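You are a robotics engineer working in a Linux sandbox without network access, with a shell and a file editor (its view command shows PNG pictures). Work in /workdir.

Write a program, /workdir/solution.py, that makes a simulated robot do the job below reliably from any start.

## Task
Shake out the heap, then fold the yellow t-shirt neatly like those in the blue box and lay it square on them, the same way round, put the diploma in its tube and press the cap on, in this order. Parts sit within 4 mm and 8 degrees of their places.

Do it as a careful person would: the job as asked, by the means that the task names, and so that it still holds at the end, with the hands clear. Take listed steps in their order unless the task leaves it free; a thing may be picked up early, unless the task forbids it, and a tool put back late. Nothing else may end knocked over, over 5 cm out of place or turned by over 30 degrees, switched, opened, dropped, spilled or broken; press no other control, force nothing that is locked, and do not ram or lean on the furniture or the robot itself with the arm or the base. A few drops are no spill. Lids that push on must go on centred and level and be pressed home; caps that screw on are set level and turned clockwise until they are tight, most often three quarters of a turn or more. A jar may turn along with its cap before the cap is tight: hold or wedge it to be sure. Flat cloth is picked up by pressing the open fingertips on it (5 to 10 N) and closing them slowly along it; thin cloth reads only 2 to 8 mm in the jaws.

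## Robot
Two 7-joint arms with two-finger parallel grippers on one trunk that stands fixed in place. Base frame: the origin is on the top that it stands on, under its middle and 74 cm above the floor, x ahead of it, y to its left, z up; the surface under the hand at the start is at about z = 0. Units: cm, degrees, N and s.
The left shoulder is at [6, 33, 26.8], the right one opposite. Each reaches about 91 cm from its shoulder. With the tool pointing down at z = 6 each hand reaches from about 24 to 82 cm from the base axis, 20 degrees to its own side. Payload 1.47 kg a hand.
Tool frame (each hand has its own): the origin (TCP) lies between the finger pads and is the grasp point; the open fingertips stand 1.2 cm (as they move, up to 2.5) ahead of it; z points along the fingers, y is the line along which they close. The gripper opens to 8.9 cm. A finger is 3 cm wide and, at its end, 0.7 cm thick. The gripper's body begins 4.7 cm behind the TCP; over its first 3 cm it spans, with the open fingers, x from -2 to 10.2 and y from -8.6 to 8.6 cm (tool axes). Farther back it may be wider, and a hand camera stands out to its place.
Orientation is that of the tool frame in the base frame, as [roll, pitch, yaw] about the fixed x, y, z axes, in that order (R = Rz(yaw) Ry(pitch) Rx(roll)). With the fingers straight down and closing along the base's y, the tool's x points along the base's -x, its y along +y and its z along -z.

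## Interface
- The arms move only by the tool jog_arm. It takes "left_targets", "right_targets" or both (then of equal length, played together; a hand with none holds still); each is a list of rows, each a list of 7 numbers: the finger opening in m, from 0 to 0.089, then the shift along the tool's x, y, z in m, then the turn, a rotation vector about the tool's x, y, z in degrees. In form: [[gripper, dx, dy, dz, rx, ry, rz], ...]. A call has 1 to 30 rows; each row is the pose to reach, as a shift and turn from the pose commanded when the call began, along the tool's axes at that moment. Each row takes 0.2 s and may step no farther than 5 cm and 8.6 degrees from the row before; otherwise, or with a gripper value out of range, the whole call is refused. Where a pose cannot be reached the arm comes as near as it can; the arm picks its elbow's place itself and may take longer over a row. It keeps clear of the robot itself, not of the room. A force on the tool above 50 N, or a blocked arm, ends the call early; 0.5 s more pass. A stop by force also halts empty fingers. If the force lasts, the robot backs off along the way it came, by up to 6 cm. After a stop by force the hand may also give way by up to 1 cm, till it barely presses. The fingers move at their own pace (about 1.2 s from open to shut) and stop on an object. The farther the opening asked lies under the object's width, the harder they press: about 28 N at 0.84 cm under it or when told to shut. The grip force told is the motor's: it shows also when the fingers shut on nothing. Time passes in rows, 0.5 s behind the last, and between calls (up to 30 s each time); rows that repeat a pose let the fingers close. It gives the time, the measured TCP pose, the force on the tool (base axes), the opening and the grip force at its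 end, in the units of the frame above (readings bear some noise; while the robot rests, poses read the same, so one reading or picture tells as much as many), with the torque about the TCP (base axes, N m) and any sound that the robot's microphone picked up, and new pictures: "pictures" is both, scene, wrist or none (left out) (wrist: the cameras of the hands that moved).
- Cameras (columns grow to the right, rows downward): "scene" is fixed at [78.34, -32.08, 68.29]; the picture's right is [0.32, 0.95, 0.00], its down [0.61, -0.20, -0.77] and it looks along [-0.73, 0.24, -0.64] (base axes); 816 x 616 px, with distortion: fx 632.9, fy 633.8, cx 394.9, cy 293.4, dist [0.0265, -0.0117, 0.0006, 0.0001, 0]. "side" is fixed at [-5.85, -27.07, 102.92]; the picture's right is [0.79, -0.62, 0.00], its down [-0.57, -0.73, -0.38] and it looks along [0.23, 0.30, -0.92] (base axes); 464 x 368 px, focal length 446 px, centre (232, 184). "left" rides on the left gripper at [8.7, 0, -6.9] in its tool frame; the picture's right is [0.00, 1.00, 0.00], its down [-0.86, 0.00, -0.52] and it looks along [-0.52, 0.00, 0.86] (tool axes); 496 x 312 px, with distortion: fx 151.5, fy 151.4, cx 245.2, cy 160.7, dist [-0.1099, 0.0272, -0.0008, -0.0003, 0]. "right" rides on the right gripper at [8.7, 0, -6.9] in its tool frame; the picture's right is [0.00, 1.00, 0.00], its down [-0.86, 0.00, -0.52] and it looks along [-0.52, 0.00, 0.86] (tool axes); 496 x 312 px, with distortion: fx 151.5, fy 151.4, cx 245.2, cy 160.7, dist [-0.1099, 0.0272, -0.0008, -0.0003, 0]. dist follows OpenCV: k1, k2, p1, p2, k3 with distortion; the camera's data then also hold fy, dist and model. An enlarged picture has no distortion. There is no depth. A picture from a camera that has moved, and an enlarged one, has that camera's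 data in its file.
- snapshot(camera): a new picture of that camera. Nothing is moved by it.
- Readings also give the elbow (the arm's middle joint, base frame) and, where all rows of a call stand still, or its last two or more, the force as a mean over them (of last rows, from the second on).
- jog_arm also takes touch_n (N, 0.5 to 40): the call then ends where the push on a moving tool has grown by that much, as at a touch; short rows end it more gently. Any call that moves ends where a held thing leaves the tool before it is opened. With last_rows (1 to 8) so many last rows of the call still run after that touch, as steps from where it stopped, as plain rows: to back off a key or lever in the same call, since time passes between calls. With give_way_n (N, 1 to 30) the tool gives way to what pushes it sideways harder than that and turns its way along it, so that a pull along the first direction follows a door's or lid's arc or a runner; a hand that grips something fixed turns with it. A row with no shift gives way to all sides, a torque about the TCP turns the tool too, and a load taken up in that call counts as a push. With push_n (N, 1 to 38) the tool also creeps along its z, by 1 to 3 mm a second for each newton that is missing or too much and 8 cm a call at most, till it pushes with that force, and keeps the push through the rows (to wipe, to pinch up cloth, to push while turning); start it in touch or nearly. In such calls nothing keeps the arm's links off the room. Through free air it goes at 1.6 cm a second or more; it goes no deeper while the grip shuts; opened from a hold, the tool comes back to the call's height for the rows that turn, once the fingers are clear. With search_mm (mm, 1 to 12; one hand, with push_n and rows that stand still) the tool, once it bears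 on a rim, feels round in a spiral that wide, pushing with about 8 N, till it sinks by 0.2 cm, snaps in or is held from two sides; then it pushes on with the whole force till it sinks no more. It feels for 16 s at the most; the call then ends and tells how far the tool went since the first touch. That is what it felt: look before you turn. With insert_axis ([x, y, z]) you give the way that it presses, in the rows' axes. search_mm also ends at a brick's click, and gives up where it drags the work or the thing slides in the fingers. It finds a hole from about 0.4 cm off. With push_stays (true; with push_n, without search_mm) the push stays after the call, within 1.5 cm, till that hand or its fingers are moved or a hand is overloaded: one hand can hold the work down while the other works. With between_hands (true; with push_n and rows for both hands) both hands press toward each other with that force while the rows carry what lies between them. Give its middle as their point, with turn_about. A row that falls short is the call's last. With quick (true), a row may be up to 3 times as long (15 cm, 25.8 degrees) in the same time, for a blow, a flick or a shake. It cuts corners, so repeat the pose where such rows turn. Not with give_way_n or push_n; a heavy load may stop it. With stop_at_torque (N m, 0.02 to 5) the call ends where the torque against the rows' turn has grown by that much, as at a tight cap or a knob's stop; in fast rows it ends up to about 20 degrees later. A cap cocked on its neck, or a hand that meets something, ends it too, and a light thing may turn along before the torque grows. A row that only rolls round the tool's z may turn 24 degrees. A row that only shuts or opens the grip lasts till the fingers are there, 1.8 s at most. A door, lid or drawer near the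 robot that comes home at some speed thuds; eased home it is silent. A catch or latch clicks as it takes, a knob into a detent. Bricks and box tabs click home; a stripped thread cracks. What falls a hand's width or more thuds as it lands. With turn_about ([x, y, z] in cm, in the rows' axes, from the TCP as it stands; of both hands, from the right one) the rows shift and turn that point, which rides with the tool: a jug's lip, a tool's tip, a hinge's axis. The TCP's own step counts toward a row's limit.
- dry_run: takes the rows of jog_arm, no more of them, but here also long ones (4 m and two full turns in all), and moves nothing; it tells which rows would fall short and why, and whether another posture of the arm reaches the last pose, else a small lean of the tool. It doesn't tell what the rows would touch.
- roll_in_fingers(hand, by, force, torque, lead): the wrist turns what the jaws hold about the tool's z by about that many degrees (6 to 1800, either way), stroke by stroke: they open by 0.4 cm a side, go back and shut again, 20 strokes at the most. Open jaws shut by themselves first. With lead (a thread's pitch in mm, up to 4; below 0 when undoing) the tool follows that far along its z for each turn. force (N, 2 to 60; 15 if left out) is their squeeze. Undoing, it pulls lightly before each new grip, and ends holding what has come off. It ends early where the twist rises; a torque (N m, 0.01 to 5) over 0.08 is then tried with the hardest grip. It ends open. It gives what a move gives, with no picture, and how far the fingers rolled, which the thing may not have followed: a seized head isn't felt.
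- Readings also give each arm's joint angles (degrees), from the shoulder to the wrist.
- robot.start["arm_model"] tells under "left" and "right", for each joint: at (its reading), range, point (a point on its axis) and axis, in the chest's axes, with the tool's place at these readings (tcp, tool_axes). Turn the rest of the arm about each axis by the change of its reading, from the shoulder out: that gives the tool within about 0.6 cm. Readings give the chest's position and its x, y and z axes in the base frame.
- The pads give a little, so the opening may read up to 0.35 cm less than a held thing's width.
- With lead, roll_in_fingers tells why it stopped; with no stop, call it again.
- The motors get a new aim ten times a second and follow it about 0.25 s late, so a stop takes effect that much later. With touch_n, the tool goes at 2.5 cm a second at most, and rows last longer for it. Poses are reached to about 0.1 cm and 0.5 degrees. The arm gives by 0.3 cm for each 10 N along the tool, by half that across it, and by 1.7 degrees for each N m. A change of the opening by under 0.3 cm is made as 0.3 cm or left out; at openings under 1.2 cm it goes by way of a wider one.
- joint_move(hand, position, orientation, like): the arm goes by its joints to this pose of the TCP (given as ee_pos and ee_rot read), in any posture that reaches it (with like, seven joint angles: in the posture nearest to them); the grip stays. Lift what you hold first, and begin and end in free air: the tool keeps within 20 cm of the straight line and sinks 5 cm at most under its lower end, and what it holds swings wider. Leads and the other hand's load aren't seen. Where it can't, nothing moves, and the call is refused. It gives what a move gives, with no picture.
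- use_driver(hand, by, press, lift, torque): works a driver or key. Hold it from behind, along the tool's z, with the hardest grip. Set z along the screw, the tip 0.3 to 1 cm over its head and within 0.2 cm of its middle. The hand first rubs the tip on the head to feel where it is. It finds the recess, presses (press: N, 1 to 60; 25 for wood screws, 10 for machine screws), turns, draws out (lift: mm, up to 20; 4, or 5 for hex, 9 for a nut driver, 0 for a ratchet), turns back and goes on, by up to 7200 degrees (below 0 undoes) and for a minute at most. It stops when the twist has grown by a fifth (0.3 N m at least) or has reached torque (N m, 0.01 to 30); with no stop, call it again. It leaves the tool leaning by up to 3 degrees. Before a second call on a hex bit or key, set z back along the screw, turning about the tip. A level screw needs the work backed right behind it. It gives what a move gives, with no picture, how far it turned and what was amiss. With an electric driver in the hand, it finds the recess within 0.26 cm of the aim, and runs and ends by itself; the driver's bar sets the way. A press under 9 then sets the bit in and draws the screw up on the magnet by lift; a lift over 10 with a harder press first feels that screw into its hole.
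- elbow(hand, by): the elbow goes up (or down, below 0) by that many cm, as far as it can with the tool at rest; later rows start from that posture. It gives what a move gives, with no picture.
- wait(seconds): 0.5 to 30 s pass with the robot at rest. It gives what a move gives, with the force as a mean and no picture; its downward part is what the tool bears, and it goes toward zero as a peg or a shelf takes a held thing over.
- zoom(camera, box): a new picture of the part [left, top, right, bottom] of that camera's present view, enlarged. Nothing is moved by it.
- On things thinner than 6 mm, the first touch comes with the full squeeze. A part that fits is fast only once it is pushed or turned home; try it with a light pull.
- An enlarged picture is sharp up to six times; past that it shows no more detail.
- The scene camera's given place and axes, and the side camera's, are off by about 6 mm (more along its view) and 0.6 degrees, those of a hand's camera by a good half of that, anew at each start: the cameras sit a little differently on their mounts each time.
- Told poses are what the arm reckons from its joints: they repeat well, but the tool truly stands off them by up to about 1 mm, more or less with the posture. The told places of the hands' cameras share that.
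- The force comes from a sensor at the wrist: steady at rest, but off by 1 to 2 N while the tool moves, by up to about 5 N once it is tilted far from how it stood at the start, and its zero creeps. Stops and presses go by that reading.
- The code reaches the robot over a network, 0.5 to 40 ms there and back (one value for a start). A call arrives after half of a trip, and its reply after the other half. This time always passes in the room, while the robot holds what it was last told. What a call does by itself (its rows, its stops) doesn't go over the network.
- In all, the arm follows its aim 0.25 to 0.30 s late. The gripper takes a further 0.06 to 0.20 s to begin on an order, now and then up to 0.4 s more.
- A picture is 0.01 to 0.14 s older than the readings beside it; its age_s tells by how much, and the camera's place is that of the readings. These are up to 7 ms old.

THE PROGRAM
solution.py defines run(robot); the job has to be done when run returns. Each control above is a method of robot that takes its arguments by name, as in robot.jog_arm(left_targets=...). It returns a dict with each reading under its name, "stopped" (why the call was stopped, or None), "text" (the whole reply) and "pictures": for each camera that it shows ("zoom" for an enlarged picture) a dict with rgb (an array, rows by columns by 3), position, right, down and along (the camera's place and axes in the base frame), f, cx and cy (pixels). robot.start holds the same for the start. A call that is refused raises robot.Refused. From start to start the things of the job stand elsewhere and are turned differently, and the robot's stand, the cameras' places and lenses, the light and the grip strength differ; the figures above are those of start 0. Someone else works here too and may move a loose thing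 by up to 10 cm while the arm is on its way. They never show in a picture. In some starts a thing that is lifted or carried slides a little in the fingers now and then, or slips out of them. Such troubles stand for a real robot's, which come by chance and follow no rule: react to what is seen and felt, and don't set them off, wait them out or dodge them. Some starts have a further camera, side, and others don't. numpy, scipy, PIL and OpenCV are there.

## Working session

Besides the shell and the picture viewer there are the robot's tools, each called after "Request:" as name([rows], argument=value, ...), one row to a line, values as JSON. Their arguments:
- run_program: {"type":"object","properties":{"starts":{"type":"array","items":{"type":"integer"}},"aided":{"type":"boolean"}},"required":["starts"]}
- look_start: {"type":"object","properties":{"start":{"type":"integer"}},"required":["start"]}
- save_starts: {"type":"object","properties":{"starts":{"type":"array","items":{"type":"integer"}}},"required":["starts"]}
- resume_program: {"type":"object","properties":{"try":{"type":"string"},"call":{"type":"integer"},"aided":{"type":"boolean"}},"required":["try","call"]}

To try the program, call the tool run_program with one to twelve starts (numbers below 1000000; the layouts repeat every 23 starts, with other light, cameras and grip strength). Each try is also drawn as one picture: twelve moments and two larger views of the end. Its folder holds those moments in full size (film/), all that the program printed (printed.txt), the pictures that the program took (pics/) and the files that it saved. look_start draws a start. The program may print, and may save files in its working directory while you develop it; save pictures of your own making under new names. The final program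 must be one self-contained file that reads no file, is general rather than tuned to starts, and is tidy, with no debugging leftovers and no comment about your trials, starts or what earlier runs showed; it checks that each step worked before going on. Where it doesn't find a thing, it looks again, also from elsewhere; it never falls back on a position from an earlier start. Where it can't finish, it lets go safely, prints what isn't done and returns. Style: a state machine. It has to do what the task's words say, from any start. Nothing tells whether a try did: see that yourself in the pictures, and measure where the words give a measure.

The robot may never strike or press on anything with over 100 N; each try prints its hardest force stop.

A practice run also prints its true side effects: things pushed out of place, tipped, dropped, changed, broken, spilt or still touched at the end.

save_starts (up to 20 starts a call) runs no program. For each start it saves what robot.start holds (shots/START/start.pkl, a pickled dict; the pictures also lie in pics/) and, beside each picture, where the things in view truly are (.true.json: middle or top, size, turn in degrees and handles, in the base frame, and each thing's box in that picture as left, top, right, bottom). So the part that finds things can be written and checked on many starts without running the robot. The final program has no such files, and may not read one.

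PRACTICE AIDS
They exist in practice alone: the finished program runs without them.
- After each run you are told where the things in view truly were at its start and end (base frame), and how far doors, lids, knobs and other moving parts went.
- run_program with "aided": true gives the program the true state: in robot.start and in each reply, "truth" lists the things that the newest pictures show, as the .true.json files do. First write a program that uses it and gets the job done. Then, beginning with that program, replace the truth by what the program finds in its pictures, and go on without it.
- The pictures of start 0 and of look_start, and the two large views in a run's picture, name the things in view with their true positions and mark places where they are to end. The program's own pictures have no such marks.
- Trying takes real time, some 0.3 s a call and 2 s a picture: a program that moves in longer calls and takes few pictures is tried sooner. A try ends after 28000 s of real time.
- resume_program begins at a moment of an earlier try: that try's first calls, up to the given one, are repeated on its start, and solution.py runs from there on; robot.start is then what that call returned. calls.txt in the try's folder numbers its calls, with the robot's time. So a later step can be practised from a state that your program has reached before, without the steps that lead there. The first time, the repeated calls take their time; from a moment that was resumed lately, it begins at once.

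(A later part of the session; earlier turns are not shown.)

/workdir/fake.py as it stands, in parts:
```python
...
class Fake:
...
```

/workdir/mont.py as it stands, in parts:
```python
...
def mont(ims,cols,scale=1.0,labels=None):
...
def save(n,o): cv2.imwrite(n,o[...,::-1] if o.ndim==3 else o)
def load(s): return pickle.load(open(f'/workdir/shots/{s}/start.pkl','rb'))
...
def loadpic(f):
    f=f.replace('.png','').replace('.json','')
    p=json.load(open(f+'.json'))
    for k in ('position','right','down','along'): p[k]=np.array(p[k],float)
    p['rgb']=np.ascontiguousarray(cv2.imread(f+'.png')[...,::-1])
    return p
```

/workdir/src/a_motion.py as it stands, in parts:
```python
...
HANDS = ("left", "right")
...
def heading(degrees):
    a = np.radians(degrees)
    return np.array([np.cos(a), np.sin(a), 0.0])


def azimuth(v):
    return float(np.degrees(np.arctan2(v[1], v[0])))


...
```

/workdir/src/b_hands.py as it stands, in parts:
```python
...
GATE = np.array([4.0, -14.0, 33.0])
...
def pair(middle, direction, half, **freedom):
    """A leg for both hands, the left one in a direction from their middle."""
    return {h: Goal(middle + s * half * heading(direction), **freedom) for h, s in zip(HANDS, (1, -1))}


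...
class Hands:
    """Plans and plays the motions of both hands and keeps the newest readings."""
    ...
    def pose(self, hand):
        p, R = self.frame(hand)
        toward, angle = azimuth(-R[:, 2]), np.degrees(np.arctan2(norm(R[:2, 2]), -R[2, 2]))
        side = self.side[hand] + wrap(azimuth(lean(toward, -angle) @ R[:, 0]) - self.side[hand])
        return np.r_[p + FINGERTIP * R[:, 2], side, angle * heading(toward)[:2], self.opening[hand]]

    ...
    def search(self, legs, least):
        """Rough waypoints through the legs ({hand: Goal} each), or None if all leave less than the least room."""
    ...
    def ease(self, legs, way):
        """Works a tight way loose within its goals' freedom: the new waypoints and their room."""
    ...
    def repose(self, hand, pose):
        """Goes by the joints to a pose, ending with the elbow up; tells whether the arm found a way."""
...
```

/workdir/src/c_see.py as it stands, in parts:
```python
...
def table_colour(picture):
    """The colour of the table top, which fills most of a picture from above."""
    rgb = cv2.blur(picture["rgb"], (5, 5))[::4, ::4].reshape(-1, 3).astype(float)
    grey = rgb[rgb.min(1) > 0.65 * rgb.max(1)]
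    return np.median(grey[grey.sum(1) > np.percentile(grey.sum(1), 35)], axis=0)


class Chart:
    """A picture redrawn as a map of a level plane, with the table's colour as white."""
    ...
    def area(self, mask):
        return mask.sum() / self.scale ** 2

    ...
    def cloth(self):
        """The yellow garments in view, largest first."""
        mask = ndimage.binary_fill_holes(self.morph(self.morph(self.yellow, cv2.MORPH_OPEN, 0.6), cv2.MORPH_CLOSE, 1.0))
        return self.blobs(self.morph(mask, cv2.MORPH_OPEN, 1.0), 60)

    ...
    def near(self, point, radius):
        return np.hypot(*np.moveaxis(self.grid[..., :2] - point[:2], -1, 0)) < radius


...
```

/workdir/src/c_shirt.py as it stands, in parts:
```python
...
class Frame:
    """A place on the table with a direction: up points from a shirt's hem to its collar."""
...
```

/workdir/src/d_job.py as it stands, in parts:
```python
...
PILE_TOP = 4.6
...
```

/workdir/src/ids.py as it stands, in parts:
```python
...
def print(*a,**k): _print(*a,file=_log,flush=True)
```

View /workdir/v/a.png

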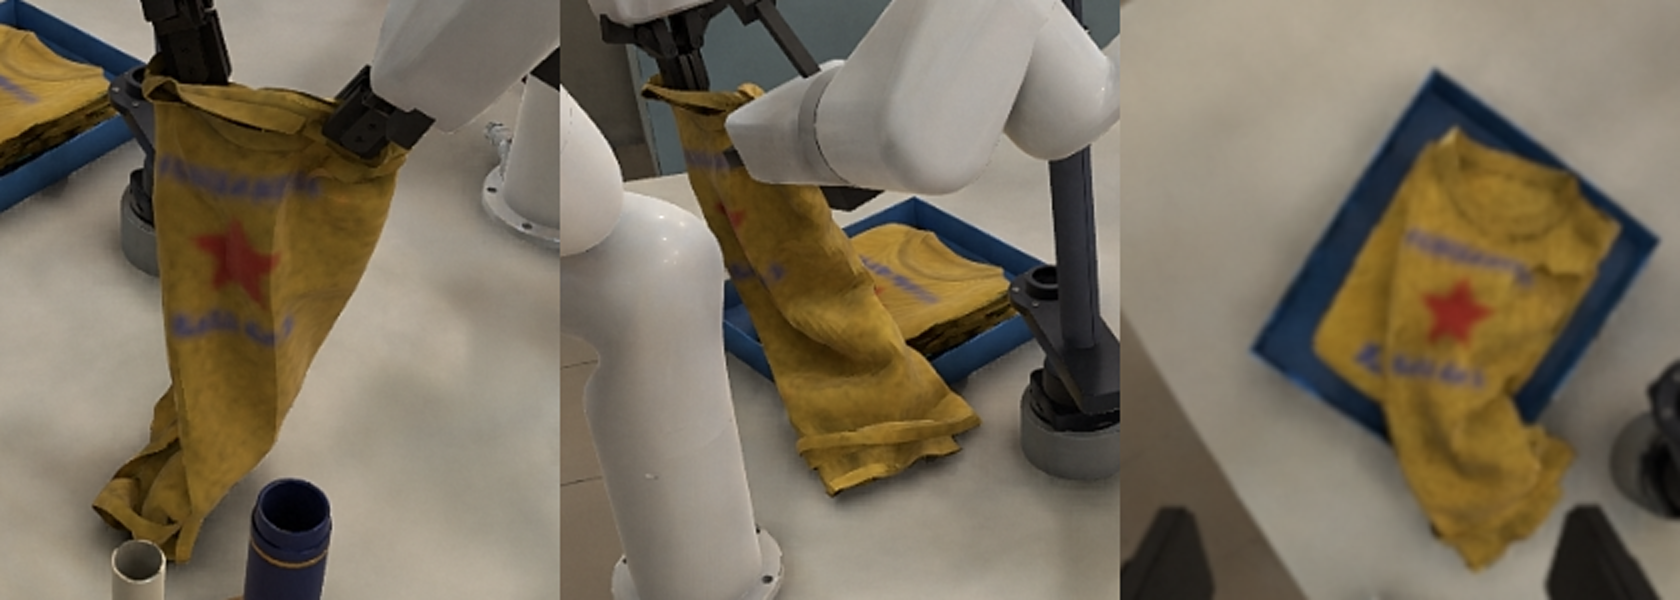

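```bash
cd /workdir && for k in 7 9 12 4 6 1; do tail -4 runs/013_start$k/log.txt | grep -v truth | cut -c1-250; echo; done; grep -h "pinch" runs/013_start2/log.txt | cut -c1-200 | tail -8; python - <<'F'
import json,glob
seen={}
for k in range(40):
    for f in sorted(glob.glob(f'shots/{k}/pics/*true.json')):
        d=json.load(open(f));d=d if isinstance(d,list) else d['things']
        for t in d:
            if 'blue' in t['name'] : seen.setdefault(k%23,(k,t))
for k in sorted(seen): print(k,{a:b for a,b in seen[k][1].items() if a not in('box','name')})
F
cat t4.py | head -40
```

```text
[166.7|866] pinch l:[23.1,-5.7,18.2] [-108,-6,22] F[0.0,0.3,0.1] w5.04 r:[22.7,-18.2,22.6] [142,17,-13] F[0.4,0.0,-0.2] w5.00 <1 1.7>  
[170.5|871] pinch l:[9.6,-23.9,7.0] [-201,-12,35] F[-0.3,0.6,0.1] w5.04 MISS4.0 r:[21.8,-23.6,4.9] [170,25,-8] F[0.7,-0.2,-0.3] w5.00 MISS3.2   
[173.5|879] pinch l:[10.2,-22.0,5.1] [-201,-12,35] F[-0.4,0.5,0.2] w0.00 MISS1.1 r:[21.8,-20.9,3.7] [170,25,-8] F[0.6,-0.2,0.1] w0.00 MISS1.4   
EXC Trouble('the fingers missed the cloth') [('fold_up', 1136), ('fold_over', 1022), ('pinch', 969)]

[142.2|706] pinch r:[3.3,-16.5,10.5] [71,10,10] F[0.2,-0.2,0.3] w3.64   
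[143.4|710] pinch l:[4.3,4.1,4.0] [-89,38,30] F[-0.6,-0.2,-0.2] w3.60 MISS0.7 r:[3.4,-16.3,2.1] [68,18,17] F[-0.4,-0.2,0.8] w3.64   
[146.3|739] pinch l:[5.4,4.1,2.2] [-89,38,30] F[-0.3,0.2,-0.1] w0.00 MISS1.1 r:[4.8,-16.9,1.1] [69,17,17] F[-2.1,0.6,7.8] w0.32 MISS0.8   
EXC Trouble('the fingers missed the cloth') [('fold_sides', 1120), ('fold_over', 1022), ('pinch', 969)]

   SHOW side 815 down
[153.5|789] pinch l:[-0.8,6.3,5.9] [75,44,16] F[-0.4,0.0,0.0] w3.55 MISS2.7 r:[3.2,-19.3,1.7] [119,-12,20] F[0.0,-0.7,0.3] w3.65 <3 1.2>  
[156.5|810] pinch l:[-1.3,6.0,4.3] [75,44,17] F[2.6,2.2,4.6] w0.00 MISS0.9 r:[3.4,-19.4,0.8] [119,-12,19] F[0.3,0.4,6.3] w0.29 MISS0.9   
EXC Trouble('the fingers missed the cloth') [('fold_sides', 1120), ('fold_over', 1022), ('pinch', 969)]

[107.6|595] pinch r:[24.0,-10.0,40.1] [90,0,-15] F[0.1,0.2,-0.1] w8.87 <0 1.8>  
[112.2|601] pinch l:[41.2,-2.2,13.6] [41,4,35] F[0.0,0.2,-0.3] w3.60 r:[31.0,-22.2,13.9] [76,0,-2] F[0.1,0.1,-0.4] w3.60   
[114.0|606] pinch l:[40.9,-5.9,4.1] [60,17,36] F[0.1,0.8,1.0] w3.60 r:[32.0,-24.0,2.7] [74,1,0] F[0.0,0.4,-0.5] w3.60  stopped in row 6 (left hand): the force on the tool passed its limit at 50 N (the readings are from after the stop) 
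EXC Trouble('stopped in row 6 (left hand): the force on the tool passed its limit at 50 N (the readings are from after the stop); the commanded pose is now the measured one') [('fold_sides', 1120), ('fold_over', 1022), ('pinch', 964), ('move', 493), 

[69.8|343] pinch l:[33.2,1.6,1.4] [-57,-9,13] F[0.3,0.5,0.3] w3.97 r:[25.1,-24.5,1.8] [30,4,14] F[-0.1,0.0,0.2] w3.97 <0 2.1>  
[83.2|450] pinch l:[33.4,1.0,0.7] [-57,-9,13] F[-1.9,-0.6,7.2] w0.64 MISS1.0 r:[25.1,-24.6,0.6] [30,4,14] F[0.4,0.5,5.7] w0.13 MISS0.9   
[84.4|464] hold_up l:[32.9,2.5,11.1] [-56,-3,4] F[-0.3,-0.2,-0.1] w0.61 r:[24.9,-23.7,11.1] [25,1,4] F[0.1,-0.2,0.0] w0.00  stopped in row 3 (right hand): the held thing left the tool 
EXC Trouble('stopped in row 3 (right hand): the held thing left the tool; the commanded pose is now the measured one') [('spread', 1085), ('hold_up', 986), ('move', 493), ('play', 515)]

[133.2|686] pinch l:[7.1,8.1,1.8] [-80,14,3] F[-1.2,0.0,-0.2] w3.59 r:[2.8,-17.7,1.9] [127,-19,15] F[0.2,0.2,0.5] w3.63   
[136.2|715] pinch l:[8.6,8.3,0.7] [-80,14,4] F[-3.2,-0.9,7.9] w0.27 r:[4.7,-17.1,0.8] [127,-20,15] F[-1.3,-0.6,4.5] w0.39 MISS0.9   
[136.7|721] lay l:[8.6,8.2,0.8] [-80,14,4] F[-1.9,0.1,2.2] w0.27 r:[4.7,-17.1,0.9] [127,-20,15] F[-0.3,-0.5,2.1] w0.39  stopped in row 1 (right hand): the arm was blocked (arm near the robot's body) 
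EXC Trouble("stopped in row 1 (right hand): the arm was blocked (arm near the robot's body); the commanded pose is now the measured one") [('fold_sides', 1120), ('fold_over', 1022), ('lay', 1004), ('move', 493), ('play', 515)]

[139.2|812] pinch r:[5.9,-15.1,10.8] [80,14,9] F[-0.1,0.1,0.2] w3.60   
[140.6|815] pinch l:[3.8,9.8,1.9] [48,17,1] F[-0.1,0.2,-0.5] w3.52 r:[5.9,-15.2,1.7] [69,7,15] F[-0.1,0.1,0.4] w3.60   
[149.6|870] pinch l:[3.5,9.6,0.7] [48,17,2] F[-0.2,-1.1,5.2] w0.24 MISS0.9 r:[5.8,-15.4,0.8] [68,7,15] F[1.2,-0.5,5.5] w0.28 MISS0.9   
[167.9|941] pinch l:[23.2,-3.5,17.2] [-116,-8,14] F[0.5,0.2,-0.7] w5.04 r:[23.7,-16.1,21.7] [26,10,-20] F[-0.3,0.5,0.4] w5.00 <0 2.1>  
[171.3|947] pinch l:[11.7,-17.5,2.1] [-196,-33,11] F[0.6,0.5,-1.4] w5.04 r:[23.5,-19.5,1.5] [-17,18,-5] F[0.4,0.0,0.5] w5.00   
[177.1|985] pinch l:[12.4,-17.8,1.2] [-196,-33,11] F[0.7,2.2,7.8] w0.72 MISS1.1 r:[23.3,-19.4,0.9] [-16,17,-5] F[0.4,0.7,5.9] w0.80   
[208.2|1100] pinch l:[21.1,15.8,2.2] [-10,17,12] F[-0.4,0.1,-0.5] w6.20 r:[33.2,10.9,2.9] [118,34,-26] F[-0.1,0.2,0.3] w5.40 <0 1.9>  
[211.2|1129] pinch l:[20.2,12.4,1.1] [-10,16,13] F[-0.5,-1.7,7.6] w0.76 r:[30.2,10.5,1.6] [118,34,-27] F[1.9,1.9,8.2] w0.76 MISS1.2   
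0 {'centre': [41.0, -9.9, 8.5], 'size': [4.2, 4.2, 15.7], 'yaw': 0.0, 'tilt': 0, 'foot_top_z': [0.6, 16.3]}
1 {'centre': [41.0, -9.9, 8.5], 'size': [4.2, 4.2, 15.7], 'yaw': 0.0, 'tilt': 0, 'foot_top_z': [0.6, 16.3]}
2 {'centre': [41.0, -9.9, 8.5], 'size': [4.2, 4.2, 15.7], 'yaw': 0.0, 'tilt': 0, 'foot_top_z': [0.6, 16.3]}
3 {'centre': [41.0, -9.9, 8.5], 'size': [4.2, 4.2, 15.7], 'yaw': 0.0, 'tilt': 0, 'foot_top_z': [0.6, 16.3]}
4 {'centre': [41.0, -9.9, 8.5], 'size': [4.2, 4.2, 15.7], 'yaw': 0.0, 'tilt': 0, 'foot_top_z': [0.6, 16.3]}
5 {'centre': [41.0, -9.9, 8.5], 'size': [4.2, 4.2, 15.7], 'yaw': 0.0, 'tilt': 0, 'foot_top_z': [0.6, 16.3]}
6 {'centre': [41.0, -9.9, 8.5], 'size': [4.2, 4.2, 15.7], 'yaw': 0.0, 'tilt': 0, 'foot_top_z': [0.6, 16.3]}
7 {'centre': [41.0, -9.9, 8.5], 'size': [4.2, 4.2, 15.7], 'yaw': 0.0, 'tilt': 0, 'foot_top_z': [0.6, 16.3]}
8 {'centre': [41.0, -9.9, 8.5], 'size': [4.2, 4.2, 15.7], 'yaw': 0.0, 'tilt': 0, 'foot_top_z': [0.6, 16.3]}
9 {'centre': [41.0, -9.9, 8.5], 'size': [4.2, 4.2, 15.7], 'yaw': 0.0, 'tilt': 0, 'foot_top_z': [0.6, 16.3]}
10 {'centre': [41.0, -9.9, 8.5], 'size': [4.2, 4.2, 15.7], 'yaw': 0.0, 'tilt': 0, 'foot_top_z': [0.6, 16.3]}
11 {'centre': [41.0, -9.9, 8.5], 'size': [4.2, 4.2, 15.7], 'yaw': 0.0, 'tilt': 0, 'foot_top_z': [0.6, 16.3]}
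12 {'centre': [41.0, -9.9, 8.5], 'size': [4.2, 4.2, 15.7], 'yaw': 0.0, 'tilt': 0, 'foot_top_z': [0.6, 16.3]}
13 {'centre': [41.0, -9.9, 8.5], 'size': [4.2, 4.2, 15.7], 'yaw': 0.0, 'tilt': 0, 'foot_top_z': [0.6, 16.3]}
14 {'centre': [41.0, -9.9, 8.5], 'size': [4.2, 4.2, 15.7], 'yaw': 0.0, 'tilt': 0, 'foot_top_z': [0.6, 16.3]}
15 {'centre': [41.0, -9.9, 8.5], 'size': [4.2, 4.2, 15.7], 'yaw': 0.0, 'tilt': 0, 'foot_top_z': [0.6, 16.3]}
16 {'centre': [41.0, -9.9, 8.5], 'size': [4.2, 4.2, 15.7], 'yaw': 0.0, 'tilt': 0, 'foot_top_z': [0.6, 16.3]}
17 {'centre': [41.0, -9.9, 8.5], 'size': [4.2, 4.2, 15.7], 'yaw': 0.0, 'tilt': 0, 'foot_top_z': [0.6, 16.3]}
18 {'centre': [41.0, -9.9, 8.5], 'size': [4.2, 4.2, 15.7], 'yaw': 0.0, 'tilt': 0, 'foot_top_z': [0.6, 16.3]}
19 {'centre': [41.0, -9.9, 8.5], 'size': [4.2, 4.2, 15.7], 'yaw': 0.0, 'tilt': 0, 'foot_top_z': [0.6, 16.3]}
20 {'centre': [41.0, -9.9, 8.5], 'size': [4.2, 4.2, 15.7], 'yaw': 0.0, 'tilt': 0, 'foot_top_z': [0.6, 16.3]}
21 {'centre': [41.0, -9.9, 8.5], 'size': [4.2, 4.2, 15.7], 'yaw': 0.0, 'tilt': 0, 'foot_top_z': [0.6, 16.3]}
22 {'centre': [41.0, -9.9, 8.5], 'size': [4.2, 4.2, 15.7], 'yaw': 0.0, 'tilt': 0, 'foot_top_z': [0.6, 16.3]}
import sys,json,glob
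A=sys.argv[1:];sys.argv=sys.argv[:1]
exec(open('fake.py').read());globals().update({k:v for k,v in G.items() if k not in('print',)})
G['THINGS']=np.zeros((0,4));G['Hands'].note=lambda *a:None
site=Frame(np.array([17.2,-22.5,0]),75);packet=Frame(site(0,29.5),75)
piles=[(-24,-12,116),(-23,-15,78),(-28,-21,100)]
half=6.6;end=5;hang=16
def legs_for(pile,phi):
    last = pile.angle - 90
    path = [(packet(0, end - 1, 0.45 * hang), packet.angle + 90, 10, 0),
            (packet(0, end - 0.55 * hang, hang), packet.angle + 90, 10, 0),
            (packet(2, end - hang, hang + 8), packet.angle + 65, 15, 0),
            (site(4, 20, 27), 90, 20, 0), (site(3, 19, 29), 35, 30, 0),
            (GATE + [12, 4, -4], 0, 45, 0), (GATE + [-6, -1, -4], 0, 60, 0), (GATE + [-18, -4, -4], last / 2, 65, 0),
            (pile(0, end - hang - 2, PILE_TOP + hang + 3), last, 70, 12),
            (pile(0, end - hang, PILE_TOP + hang - 1.5), last, 65, 6),
            (pile(0, end - 0.5 * hang, PILE_TOP + 0.62 * hang), last, 62, -8),
            (pile(0, end - 2, PILE_TOP + 4.5), last, 55, -20), (pile(0, end, PILE_TOP + 1.5), last, 52, -22)]
    legs, before = [], packet.angle + 90
    for i,(middle, direction, outward, aside) in enumerate(path):
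        leg = pair(middle, direction, half, opening=0, spin=direction - before, play=45, give=26, drift=5*(1<i<8), tilt=-15 * heading(direction))
        leg["left"].tilt = outward * heading(azimuth(GATE+[8,-1,0]-leg['left'].tip) if middle[0]<-5 else direction)
        leg['left'].poise=8 if 5<i<10 else .8
        if i in(1,2,10,11):
            leg['left'].spin-=phi[0]/2;leg['right'].spin+=phi[1]/2
        legs.append(leg);before = direction
    for leg, tilt in zip(legs[-3:], (15, 30, 35)): leg["right"].tilt = leg["right"].tilt + tilt * pile.up
    return legs
for phi,ls,rs in eval(A[0]):
    out=[]
    for px,py,pa in piles[:int(A[1])]:
        pile=Frame(np.array([px,py,0.]),pa);r=Fake(0);g=Hands(r)
        g.things=np.array([(41,y,z,r) for y,r in((-9.9,2.5),(-18.4,1.8)) for z in(2,5,8,11,14.5)]+[(*pile(a,b)[:2],-1,4.0) for a in(-9,0,9) for b in(-11,-4,4,11)],float)
        L,R=wrap(75+phi[0]+ls+60)-60,wrap(75-phi[1]+rs-60)+60
        g.repose('left',np.r_[packet(-7,5,10),L,0,-15,0]);g.repose('right',np.r_[packet(14,5,25),R,20,0,0]);g.side={'left':L,'right':R}
        down=pair(packet(0,7.5,1),165,half,opening=6,play=15,level=.3);down['left'].tilt=10*heading(165);down['right'].tilt=20*heading(-15)
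        t0=time.time();LL=[down]+legs_for(pile,phi);way,room=g.search(LL,-4);t1=time.time();r0=room
        if way: way,room=g.ease(LL,way)
        out.append(f'{r0:.1f}>{room:.1f}({t1-t0:.0f}+{time.time()-t1:.0f}s)')
        if way and px==-24: w=[np.round(way[i][h].pose[3:6]).astype(int).tolist() for h in HANDS for i in(0,-1)]
```

```bash
cd /workdir && python - <<'F'
import json,glob
names=set();seen={}
for k in range(40):
    for f in sorted(glob.glob(f'shots/{k}/pics/*true.json')):
        d=json.load(open(f));d=d if isinstance(d,list) else d['things']
        for t in d:
            names.add(t['name'])
            if 'box' in t['name']: seen[k]=(t['centre'][:2],t.get('yaw'))
print(names);print(seen)
F
grep -h "  site" runs/013_*/log.txt; sed -n 100,104p runs/013_start7/calls.txt | cut -c1-300
```

```text
{'yellow t-shirt', 'tea towel', 'gold tube cap', 'blue diploma tube', 'diploma board', 'rolled diploma'}
{}
   site 17.1 -22.3 75.0 -23.6 -11.4 117.2 16.9 21.0
   site 17.1 -22.3 75.0 -23.7 -12.9 114.1 16.7 20.7
   site 17.1 -23.3 75.0 -25.9 -18.4 76.1 17.1 21.3
   site 17.1 -23.3 75.0 -25.5 -15.6 104.6 16.8 20.7
   site 17.8 -21.3 75.0 -22.7 -15.0 109.9 17.2 21.3
   site 17.1 -22.3 75.0 -24.8 -17.4 82.3 16.5 20.5
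   site 17.8 -21.3 75.0 -24.6 -17.2 111.8 17.1 21.1
   site 17.1 -23.3 75.0 -22.9 -14.7 113.0 16.8 20.7
   site 17.1 -23.3 75.0 -24.0 -18.5 108.5 17.1 21.2
   site 17.1 -22.3 75.0 -26.7 -16.7 82.5 16.7 20.6
   site 17.1 -23.3 75.0 -24.2 -15.4 93.3 17.0 21.0
   site 17.1 -23.3 75.0 -23.3 -15.5 81.1 17.0 20.9
```

```bash
cd /workdir && cat > t5.py <<'F'
import sys,json,glob
A=sys.argv[1:];sys.argv=sys.argv[:1]
exec(open('fake.py').read());globals().update({k:v for k,v in G.items() if k not in('print',)})
G['THINGS']=np.zeros((0,4));G['Hands'].note=lambda *a:None
site=Frame(np.array([19.2,-23,0]),75);strip=Frame(site(0,17.3),75)
piles=[(-23.6,-11.4,117),(-26,-18.4,76),(-28,-21,100),(-22,-21,112),(-28,-12,80)]
half=5.8;hang=19.3
def legs_for(pile,L0,drag,roll):
    last=pile.angle-90;first=strip.angle-90;end=-8.2;T=PILE_TOP
    path=[(strip(0,1,11),first,L0),(strip(0,2,hang+5),first,L0),(GATE+[12,4,-4],0,45),(GATE+[-6,-1,-4],0,60),(GATE+[-18,0,-4],last/2,65),
      (pile(0,end+hang+drag,T+hang+3),last,65),(pile(0,end+hang+drag,T+hang),last,62),(pile(0,end+.5*hang+drag*.7,T+.5*hang),last,58),(pile(0,end+4,T+4),last,55),(pile(0,end,T+1),last,52)]
    legs,before=[],first
    for i,(middle,direction,outward) in enumerate(path):
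        leg=pair(middle,direction,half,opening=0,spin=direction-before,play=25,give=20,drift=4*(0<i<5),tilt=-15*heading(direction))
        leg['left'].tilt=outward*heading(azimuth(GATE+[8,-1,0]-leg['left'].tip) if i>3 else direction)
        leg['left'].poise=8 if 1<i<6 else .8
        if i>7: leg['left'].spin+=roll/2
        legs.append(leg);before=direction
    for leg,t in zip(legs[-3:],(15,30,40)): leg['right'].tilt=leg['right'].tilt-t*pile.up
    return legs
for L0,ls,rs,drag,roll in eval(A[0]):
    out=[];w=None
    for px,py,pa in piles[:int(A[1])]:
        pile=Frame(np.array([px,py,0.]),pa);r=Fake(0);g=Hands(r)
        g.things=np.array([(41,y,z,r) for y,r in((-9.9,2.5),(-18.4,1.8)) for z in(2,5,8,11,14.5)]+[(*pile(a,b)[:2],-1,4.0) for a in(-9,0,9) for b in(-11,-4,4,11)],float)
        g.repose('left',np.r_[strip(6,5,12),ls,10,10,0]);g.repose('right',np.r_[strip(-6,-4,14),rs,-10,-15,0]);g.side={'left':ls,'right':rs}
        down=pair(strip(0,0,1),-15,half,opening=6,play=10,level=.7,give=25);down['left'].tilt=L0*heading(-15);down['right'].tilt=-15*heading(-15)
        t0=time.time();LL=[down]+legs_for(pile,L0,drag,roll);way=g.search(LL,-4);room=-9
        if way: way,room=g.ease(LL,way)
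        out.append(f'{room:.1f}({time.time()-t0:.0f}s)')
        if way and w is None: w=[np.round(way[i][h].pose[3:6]).astype(int).tolist() for h in HANDS for i in(0,7,-1)]
    print(L0,ls,rs,drag,roll,*out,w,flush=True)
F
export OMP_NUM_THREADS=1 OPENBLAS_NUM_THREADS=1; python t5.py "[(20,75,75,2,40),(20,75,-105,2,40)]" 5 & python t5.py "[(20,-105,75,2,40),(20,-105,-105,2,40),(20,-105,255,2,40)]" 5; wait
```

```text
20 -105 75 2 40 1.8(3s) 1.8(2s) 1.8(2s) 1.8(3s) 1.8(3s) [[-113, 4, 21], [-64, 48, -44], [-23, 52, 2], [67, -19, -2], [117, -13, -7], [117, 5, -42]]
20 75 75 2 40 -2.3(3s) 1.3(3s) 1.8(4s) 0.6(3s) -2.5(2s) [[65, 6, 23], [85, 65, -48], [133, 59, 9], [70, -12, -7], [117, -13, -7], [117, 5, -42]]
20 -105 -105 2 40 -9.0(1s) -9.0(1s) -9.0(1s) -9.0(1s) -9.0(1s) None
20 75 -105 2 40 -9.0(1s) -9.0(1s) -9.0(1s) -9.0(1s) -9.0(1s) None
20 -105 255 2 40 -9.0(1s) -9.0(1s) -9.0(1s) -9.0(1s) -9.0(1s) None
```

```bash
cd /workdir && cat src/e7.py src/x2.py; grep -v truth runs/010_start1/log.txt | tail -22 | cut -c1-220; python -c "
import cv2
a=cv2.imread('runs/013_start0/pics/123_scene.png')[370:610,270:560];cv2.imwrite('v/a.png',cv2.resize(a,None,fx=2.5,fy=2.5,interpolation=cv2.INTER_CUBIC))"
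```

```text
def view(g,c,z,side,t=15,via=()):
    R=lean(side+180,t)@upright(side);tip=at(c,z)-R@CAMERA_IN_TOOL+FINGERTIP*R[:,2]
    g.go(*via,{'right':Goal(tip,OPEN,sides=(side,),tilt=-t*heading(side),give=0)})
def R(p,z,o=None,side=None): return {'right':Goal(at(p,z),o,sides=() if side is None else (side,),give=0)}
def things(r):
    for t in r.get('truth',[]):
        if 't-shirt'!=t['name'][7:] and 'towel' not in t['name'] and 'board' not in t['name']: print('   T',{k:v for k,v in t.items() if k!='box'})
def close(g,p,z,sides):
    for s in sides:
        g.go(R(p,z+5,OPEN,s));g.robot.zoom(camera='right',box=[165,110,325,211])
def run(robot):
    g=Hands(robot);g.things=THINGS;k=which(robot)
    g.repose('left',np.array([44,22,28,-30,0,0,3]));g.repose('right',np.array([30,-20,32,30,0,0,8.9]))
    view(g,(21,0),50,90);robot.snapshot(camera='right');robot.zoom(camera='right',box=[108,30,388,206])
    gate=[{'right':Goal(np.array([4,-14,33.]),sides=(100,),play=30)}]
    view(g,(-23,-15),42,150,22,gate);things(robot.snapshot(camera='right'));robot.zoom(camera='right',box=[128,60,368,211])
    view(g,(34,-17),44,20,22,gate);things(robot.snapshot(camera='right'));robot.zoom(camera='right',box=[128,30,368,181])
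    T,D,C=(41,-9.9),(41,-18.4),(41,-26.9)
    close(g,T,16.3,(120,-60));close(g,D,15.4,(-60,120))
    g.things=THINGS[10:]
    g.go(R(D,20,4.5,-90),R(D,15.4-1.6-.6*(k%2)))
    g.grip(['right'],[2.3,2.1,1.9][k%3],after=2,pictures='both')
    g.go(R(D,20),pace=1.5);g.go(R(D,34),R(T,34),R(T,30.5),pictures='both');things(g.last);robot.zoom(camera='right',box=[165,50,325,151])
    g.go(R(T,26),pace=1,touch_n=3);g.go(R(T,16.7),pace=2);g.grip(['right'],4.5);g.go(R(T,22),pictures='both');things(g.last)
    g.things=THINGS[:5]
    g.go(R(C,22,OPEN));close(g,C,5,(-150,30));things(robot.snapshot(camera='right'))
    g.go(R(C,6,6,0),R(C,1.0));g.grip(['right'],[3.4,0][k//6%2],after=2,pictures='both')
    g.things=THINGS[10:]
    off=np.array([.1,.1])*(k%4)
    g.go(R(C,21),R(T+off,21),R(T+off,17.6),pictures='both');things(g.last)
    g.go(R(T+off,14),pace=.3,touch_n=3)
    g.play({'right':[g.pose('right')]*10},push_n=26,search_mm=5,pictures='both') if k%2 else g.play({'right':[g.pose('right')]*10},push_n=26,pictures='both')
    print(g.last['text']);things(g.last)
    g.grip(['right'],6.5);g.go(R(T,21));g.grip(['right'],1.5);things(robot.snapshot(camera='right'))
    g.go(R(T,18));g.go(R(T,15),pace=.3,touch_n=3)
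    g.play({'right':[g.pose('right')]*8},push_n=30);print(g.last['text'])
    g.go(R(T,22,OPEN),pictures='both');things(g.last)
THINGS=np.array([(41,y,z,r) for y,r in((-9.9,2.4),(-18.4,1.7)) for z in(2,5,8,11,14.5)]+[(34,y,2,5.5) for y in(24,30,36)],float)
def both(az): return (az+90,az-90)
def pinch(g,grips,legs,over=9,n=6,w=4.0,high=22):
    """grips: hand -> (point, sides, tilt)"""
    way=g.plan({h:Goal(at(p,high),w,sides=s,tilt=t,play=20) for h,(p,s,t) in grips.items()},
               {h:Goal(at(p,p[2]+.4),tilt=t,level=.5,play=20) for h,(p,s,t) in grips.items()},*legs)
    g.move(*way[:2])
    g.grip(grips,0,before=3,push_n=n,pictures='wrist')
    return way[2:]
def look(g,c=(21,2),z=50):
    R=lean(270,15)@upright(90);tip=at(c,z)-R@CAMERA_IN_TOOL+FINGERTIP*R[:,2]
    g.go({h:Goal(at(g.tip(h),24)+[max(0,14-g.tip(h)[0]),0,0]) for h in HANDS},
         {'left':Goal(np.array([44,24,28.]),sides=(-30,30,-90)),'right':Goal(tip,OPEN,sides=(90,),tilt=(0,-15),give=0)})
    truth(g.robot,'right');g.robot.zoom(camera='right',box=[108,30,388,206]);g.robot.snapshot(camera='left')
left_torque: [0.05, 0.0, 0.0]
left_width: 8.89
left_grasp_force: 0.0
left_joint angles: [13.8, -16.1, 2.2, 121.0, 0.6, 75.2, -14.3]
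left_elbow: [3.02, 33.51, 56.41]
right_ee_pos: [41.43, -9.62, 19.56]
right_ee_rot: [-179.5, -0.3, 0.2]
right_force: [-4.2, -2.5, 31.1]
right_mean force: [-3.24, -1.91, 23.98]
right_torque: [-0.22, 0.47, 0.01]
right_width: 1.56
right_grasp_force: 1.4
right_joint angles: [32.5, -6.8, 0.8, 130.2, 0.4, 56.1, 32.9]
right_elbow: [7.41, -32.0, 56.51]
right joints allow a turn about the tool's z of: [140.0, -210.0]
chest position: [-0.01, -0.01, 26.78]
chest axes: [[1.0, 0.0, 0.0004], [0.0, 1.0, -0.0001], [-0.0004, 0.0001, 1.0]]
heard: snap
[99.0|161] run r:[40.6,-10.1,20.1] [0,0,0] F[-0.1,0.0,0.2] w8.89 [0.0, 16.2, 99.0, 3.3]  
   T {'name': 'rolled diploma', 'centre': [41.0, -9.9, 8.4], 'size': [2.7, 2.7, 14.8], 'yaw': 1.0, 'tilt': 0, 'foot_top_z': [1.0, 15.8]}
   T {'name': 'gold tube cap', 'centre': [41.0, -9.9, 16.1], 'size': [4.4, 4.4, 1.9], 'yaw': -1.0, 'tilt': 0, 'foot_top_z': [15.1, 17.0]}
   T {'name': 'blue diploma tube', 'centre': [41.0, -9.9, 8.5], 'size': [4.2, 4.2, 15.7], 'yaw': 2.0, 'tilt': 0, 'foot_top_z': [0.6, 16.3]}
```

View /workdir/v/a.png

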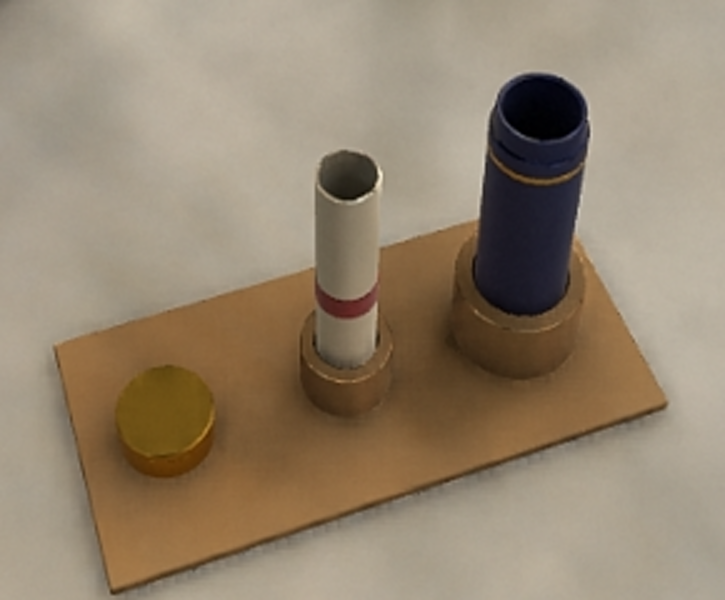

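```bash
cd /workdir && cp src/d_job.py src/old_job2.py && cat > t6.py <<'F'
import sys,glob
sys.argv=sys.argv[:1]
exec(open('fake.py').read());globals().update({k:v for k,v in G.items() if k not in('print',)})
from mont import *
site=Frame(np.array([17.1,-22.6,0]),75);ims=[];lab=[]
for k in [0,1,2,4,5,6,7,9,12,13,15,16]:
    p=loadpic(sorted(glob.glob(f'runs/013_start{k}/pics/*_scene.png'))[1]);mid=site(6,17,20)
    c=Chart(p,table_colour(p),mid,22,4);m=c.cloth();m=m[0] if m else c.yellow&False
    lab.append(f'{k} r{c.area(c.red&m):.0f} y{c.yellow[c.near(mid,5)].mean():.2f}');ims.append(np.clip(c.rgb*170,0,255).astype(np.uint8)[:,:])
    cv2.circle(ims[-1],(88,88),20,(0,0,255))
save('v/a.png',mont(ims,6,1.5,lab))
F
python t6.py
```

```text
(no output)
```

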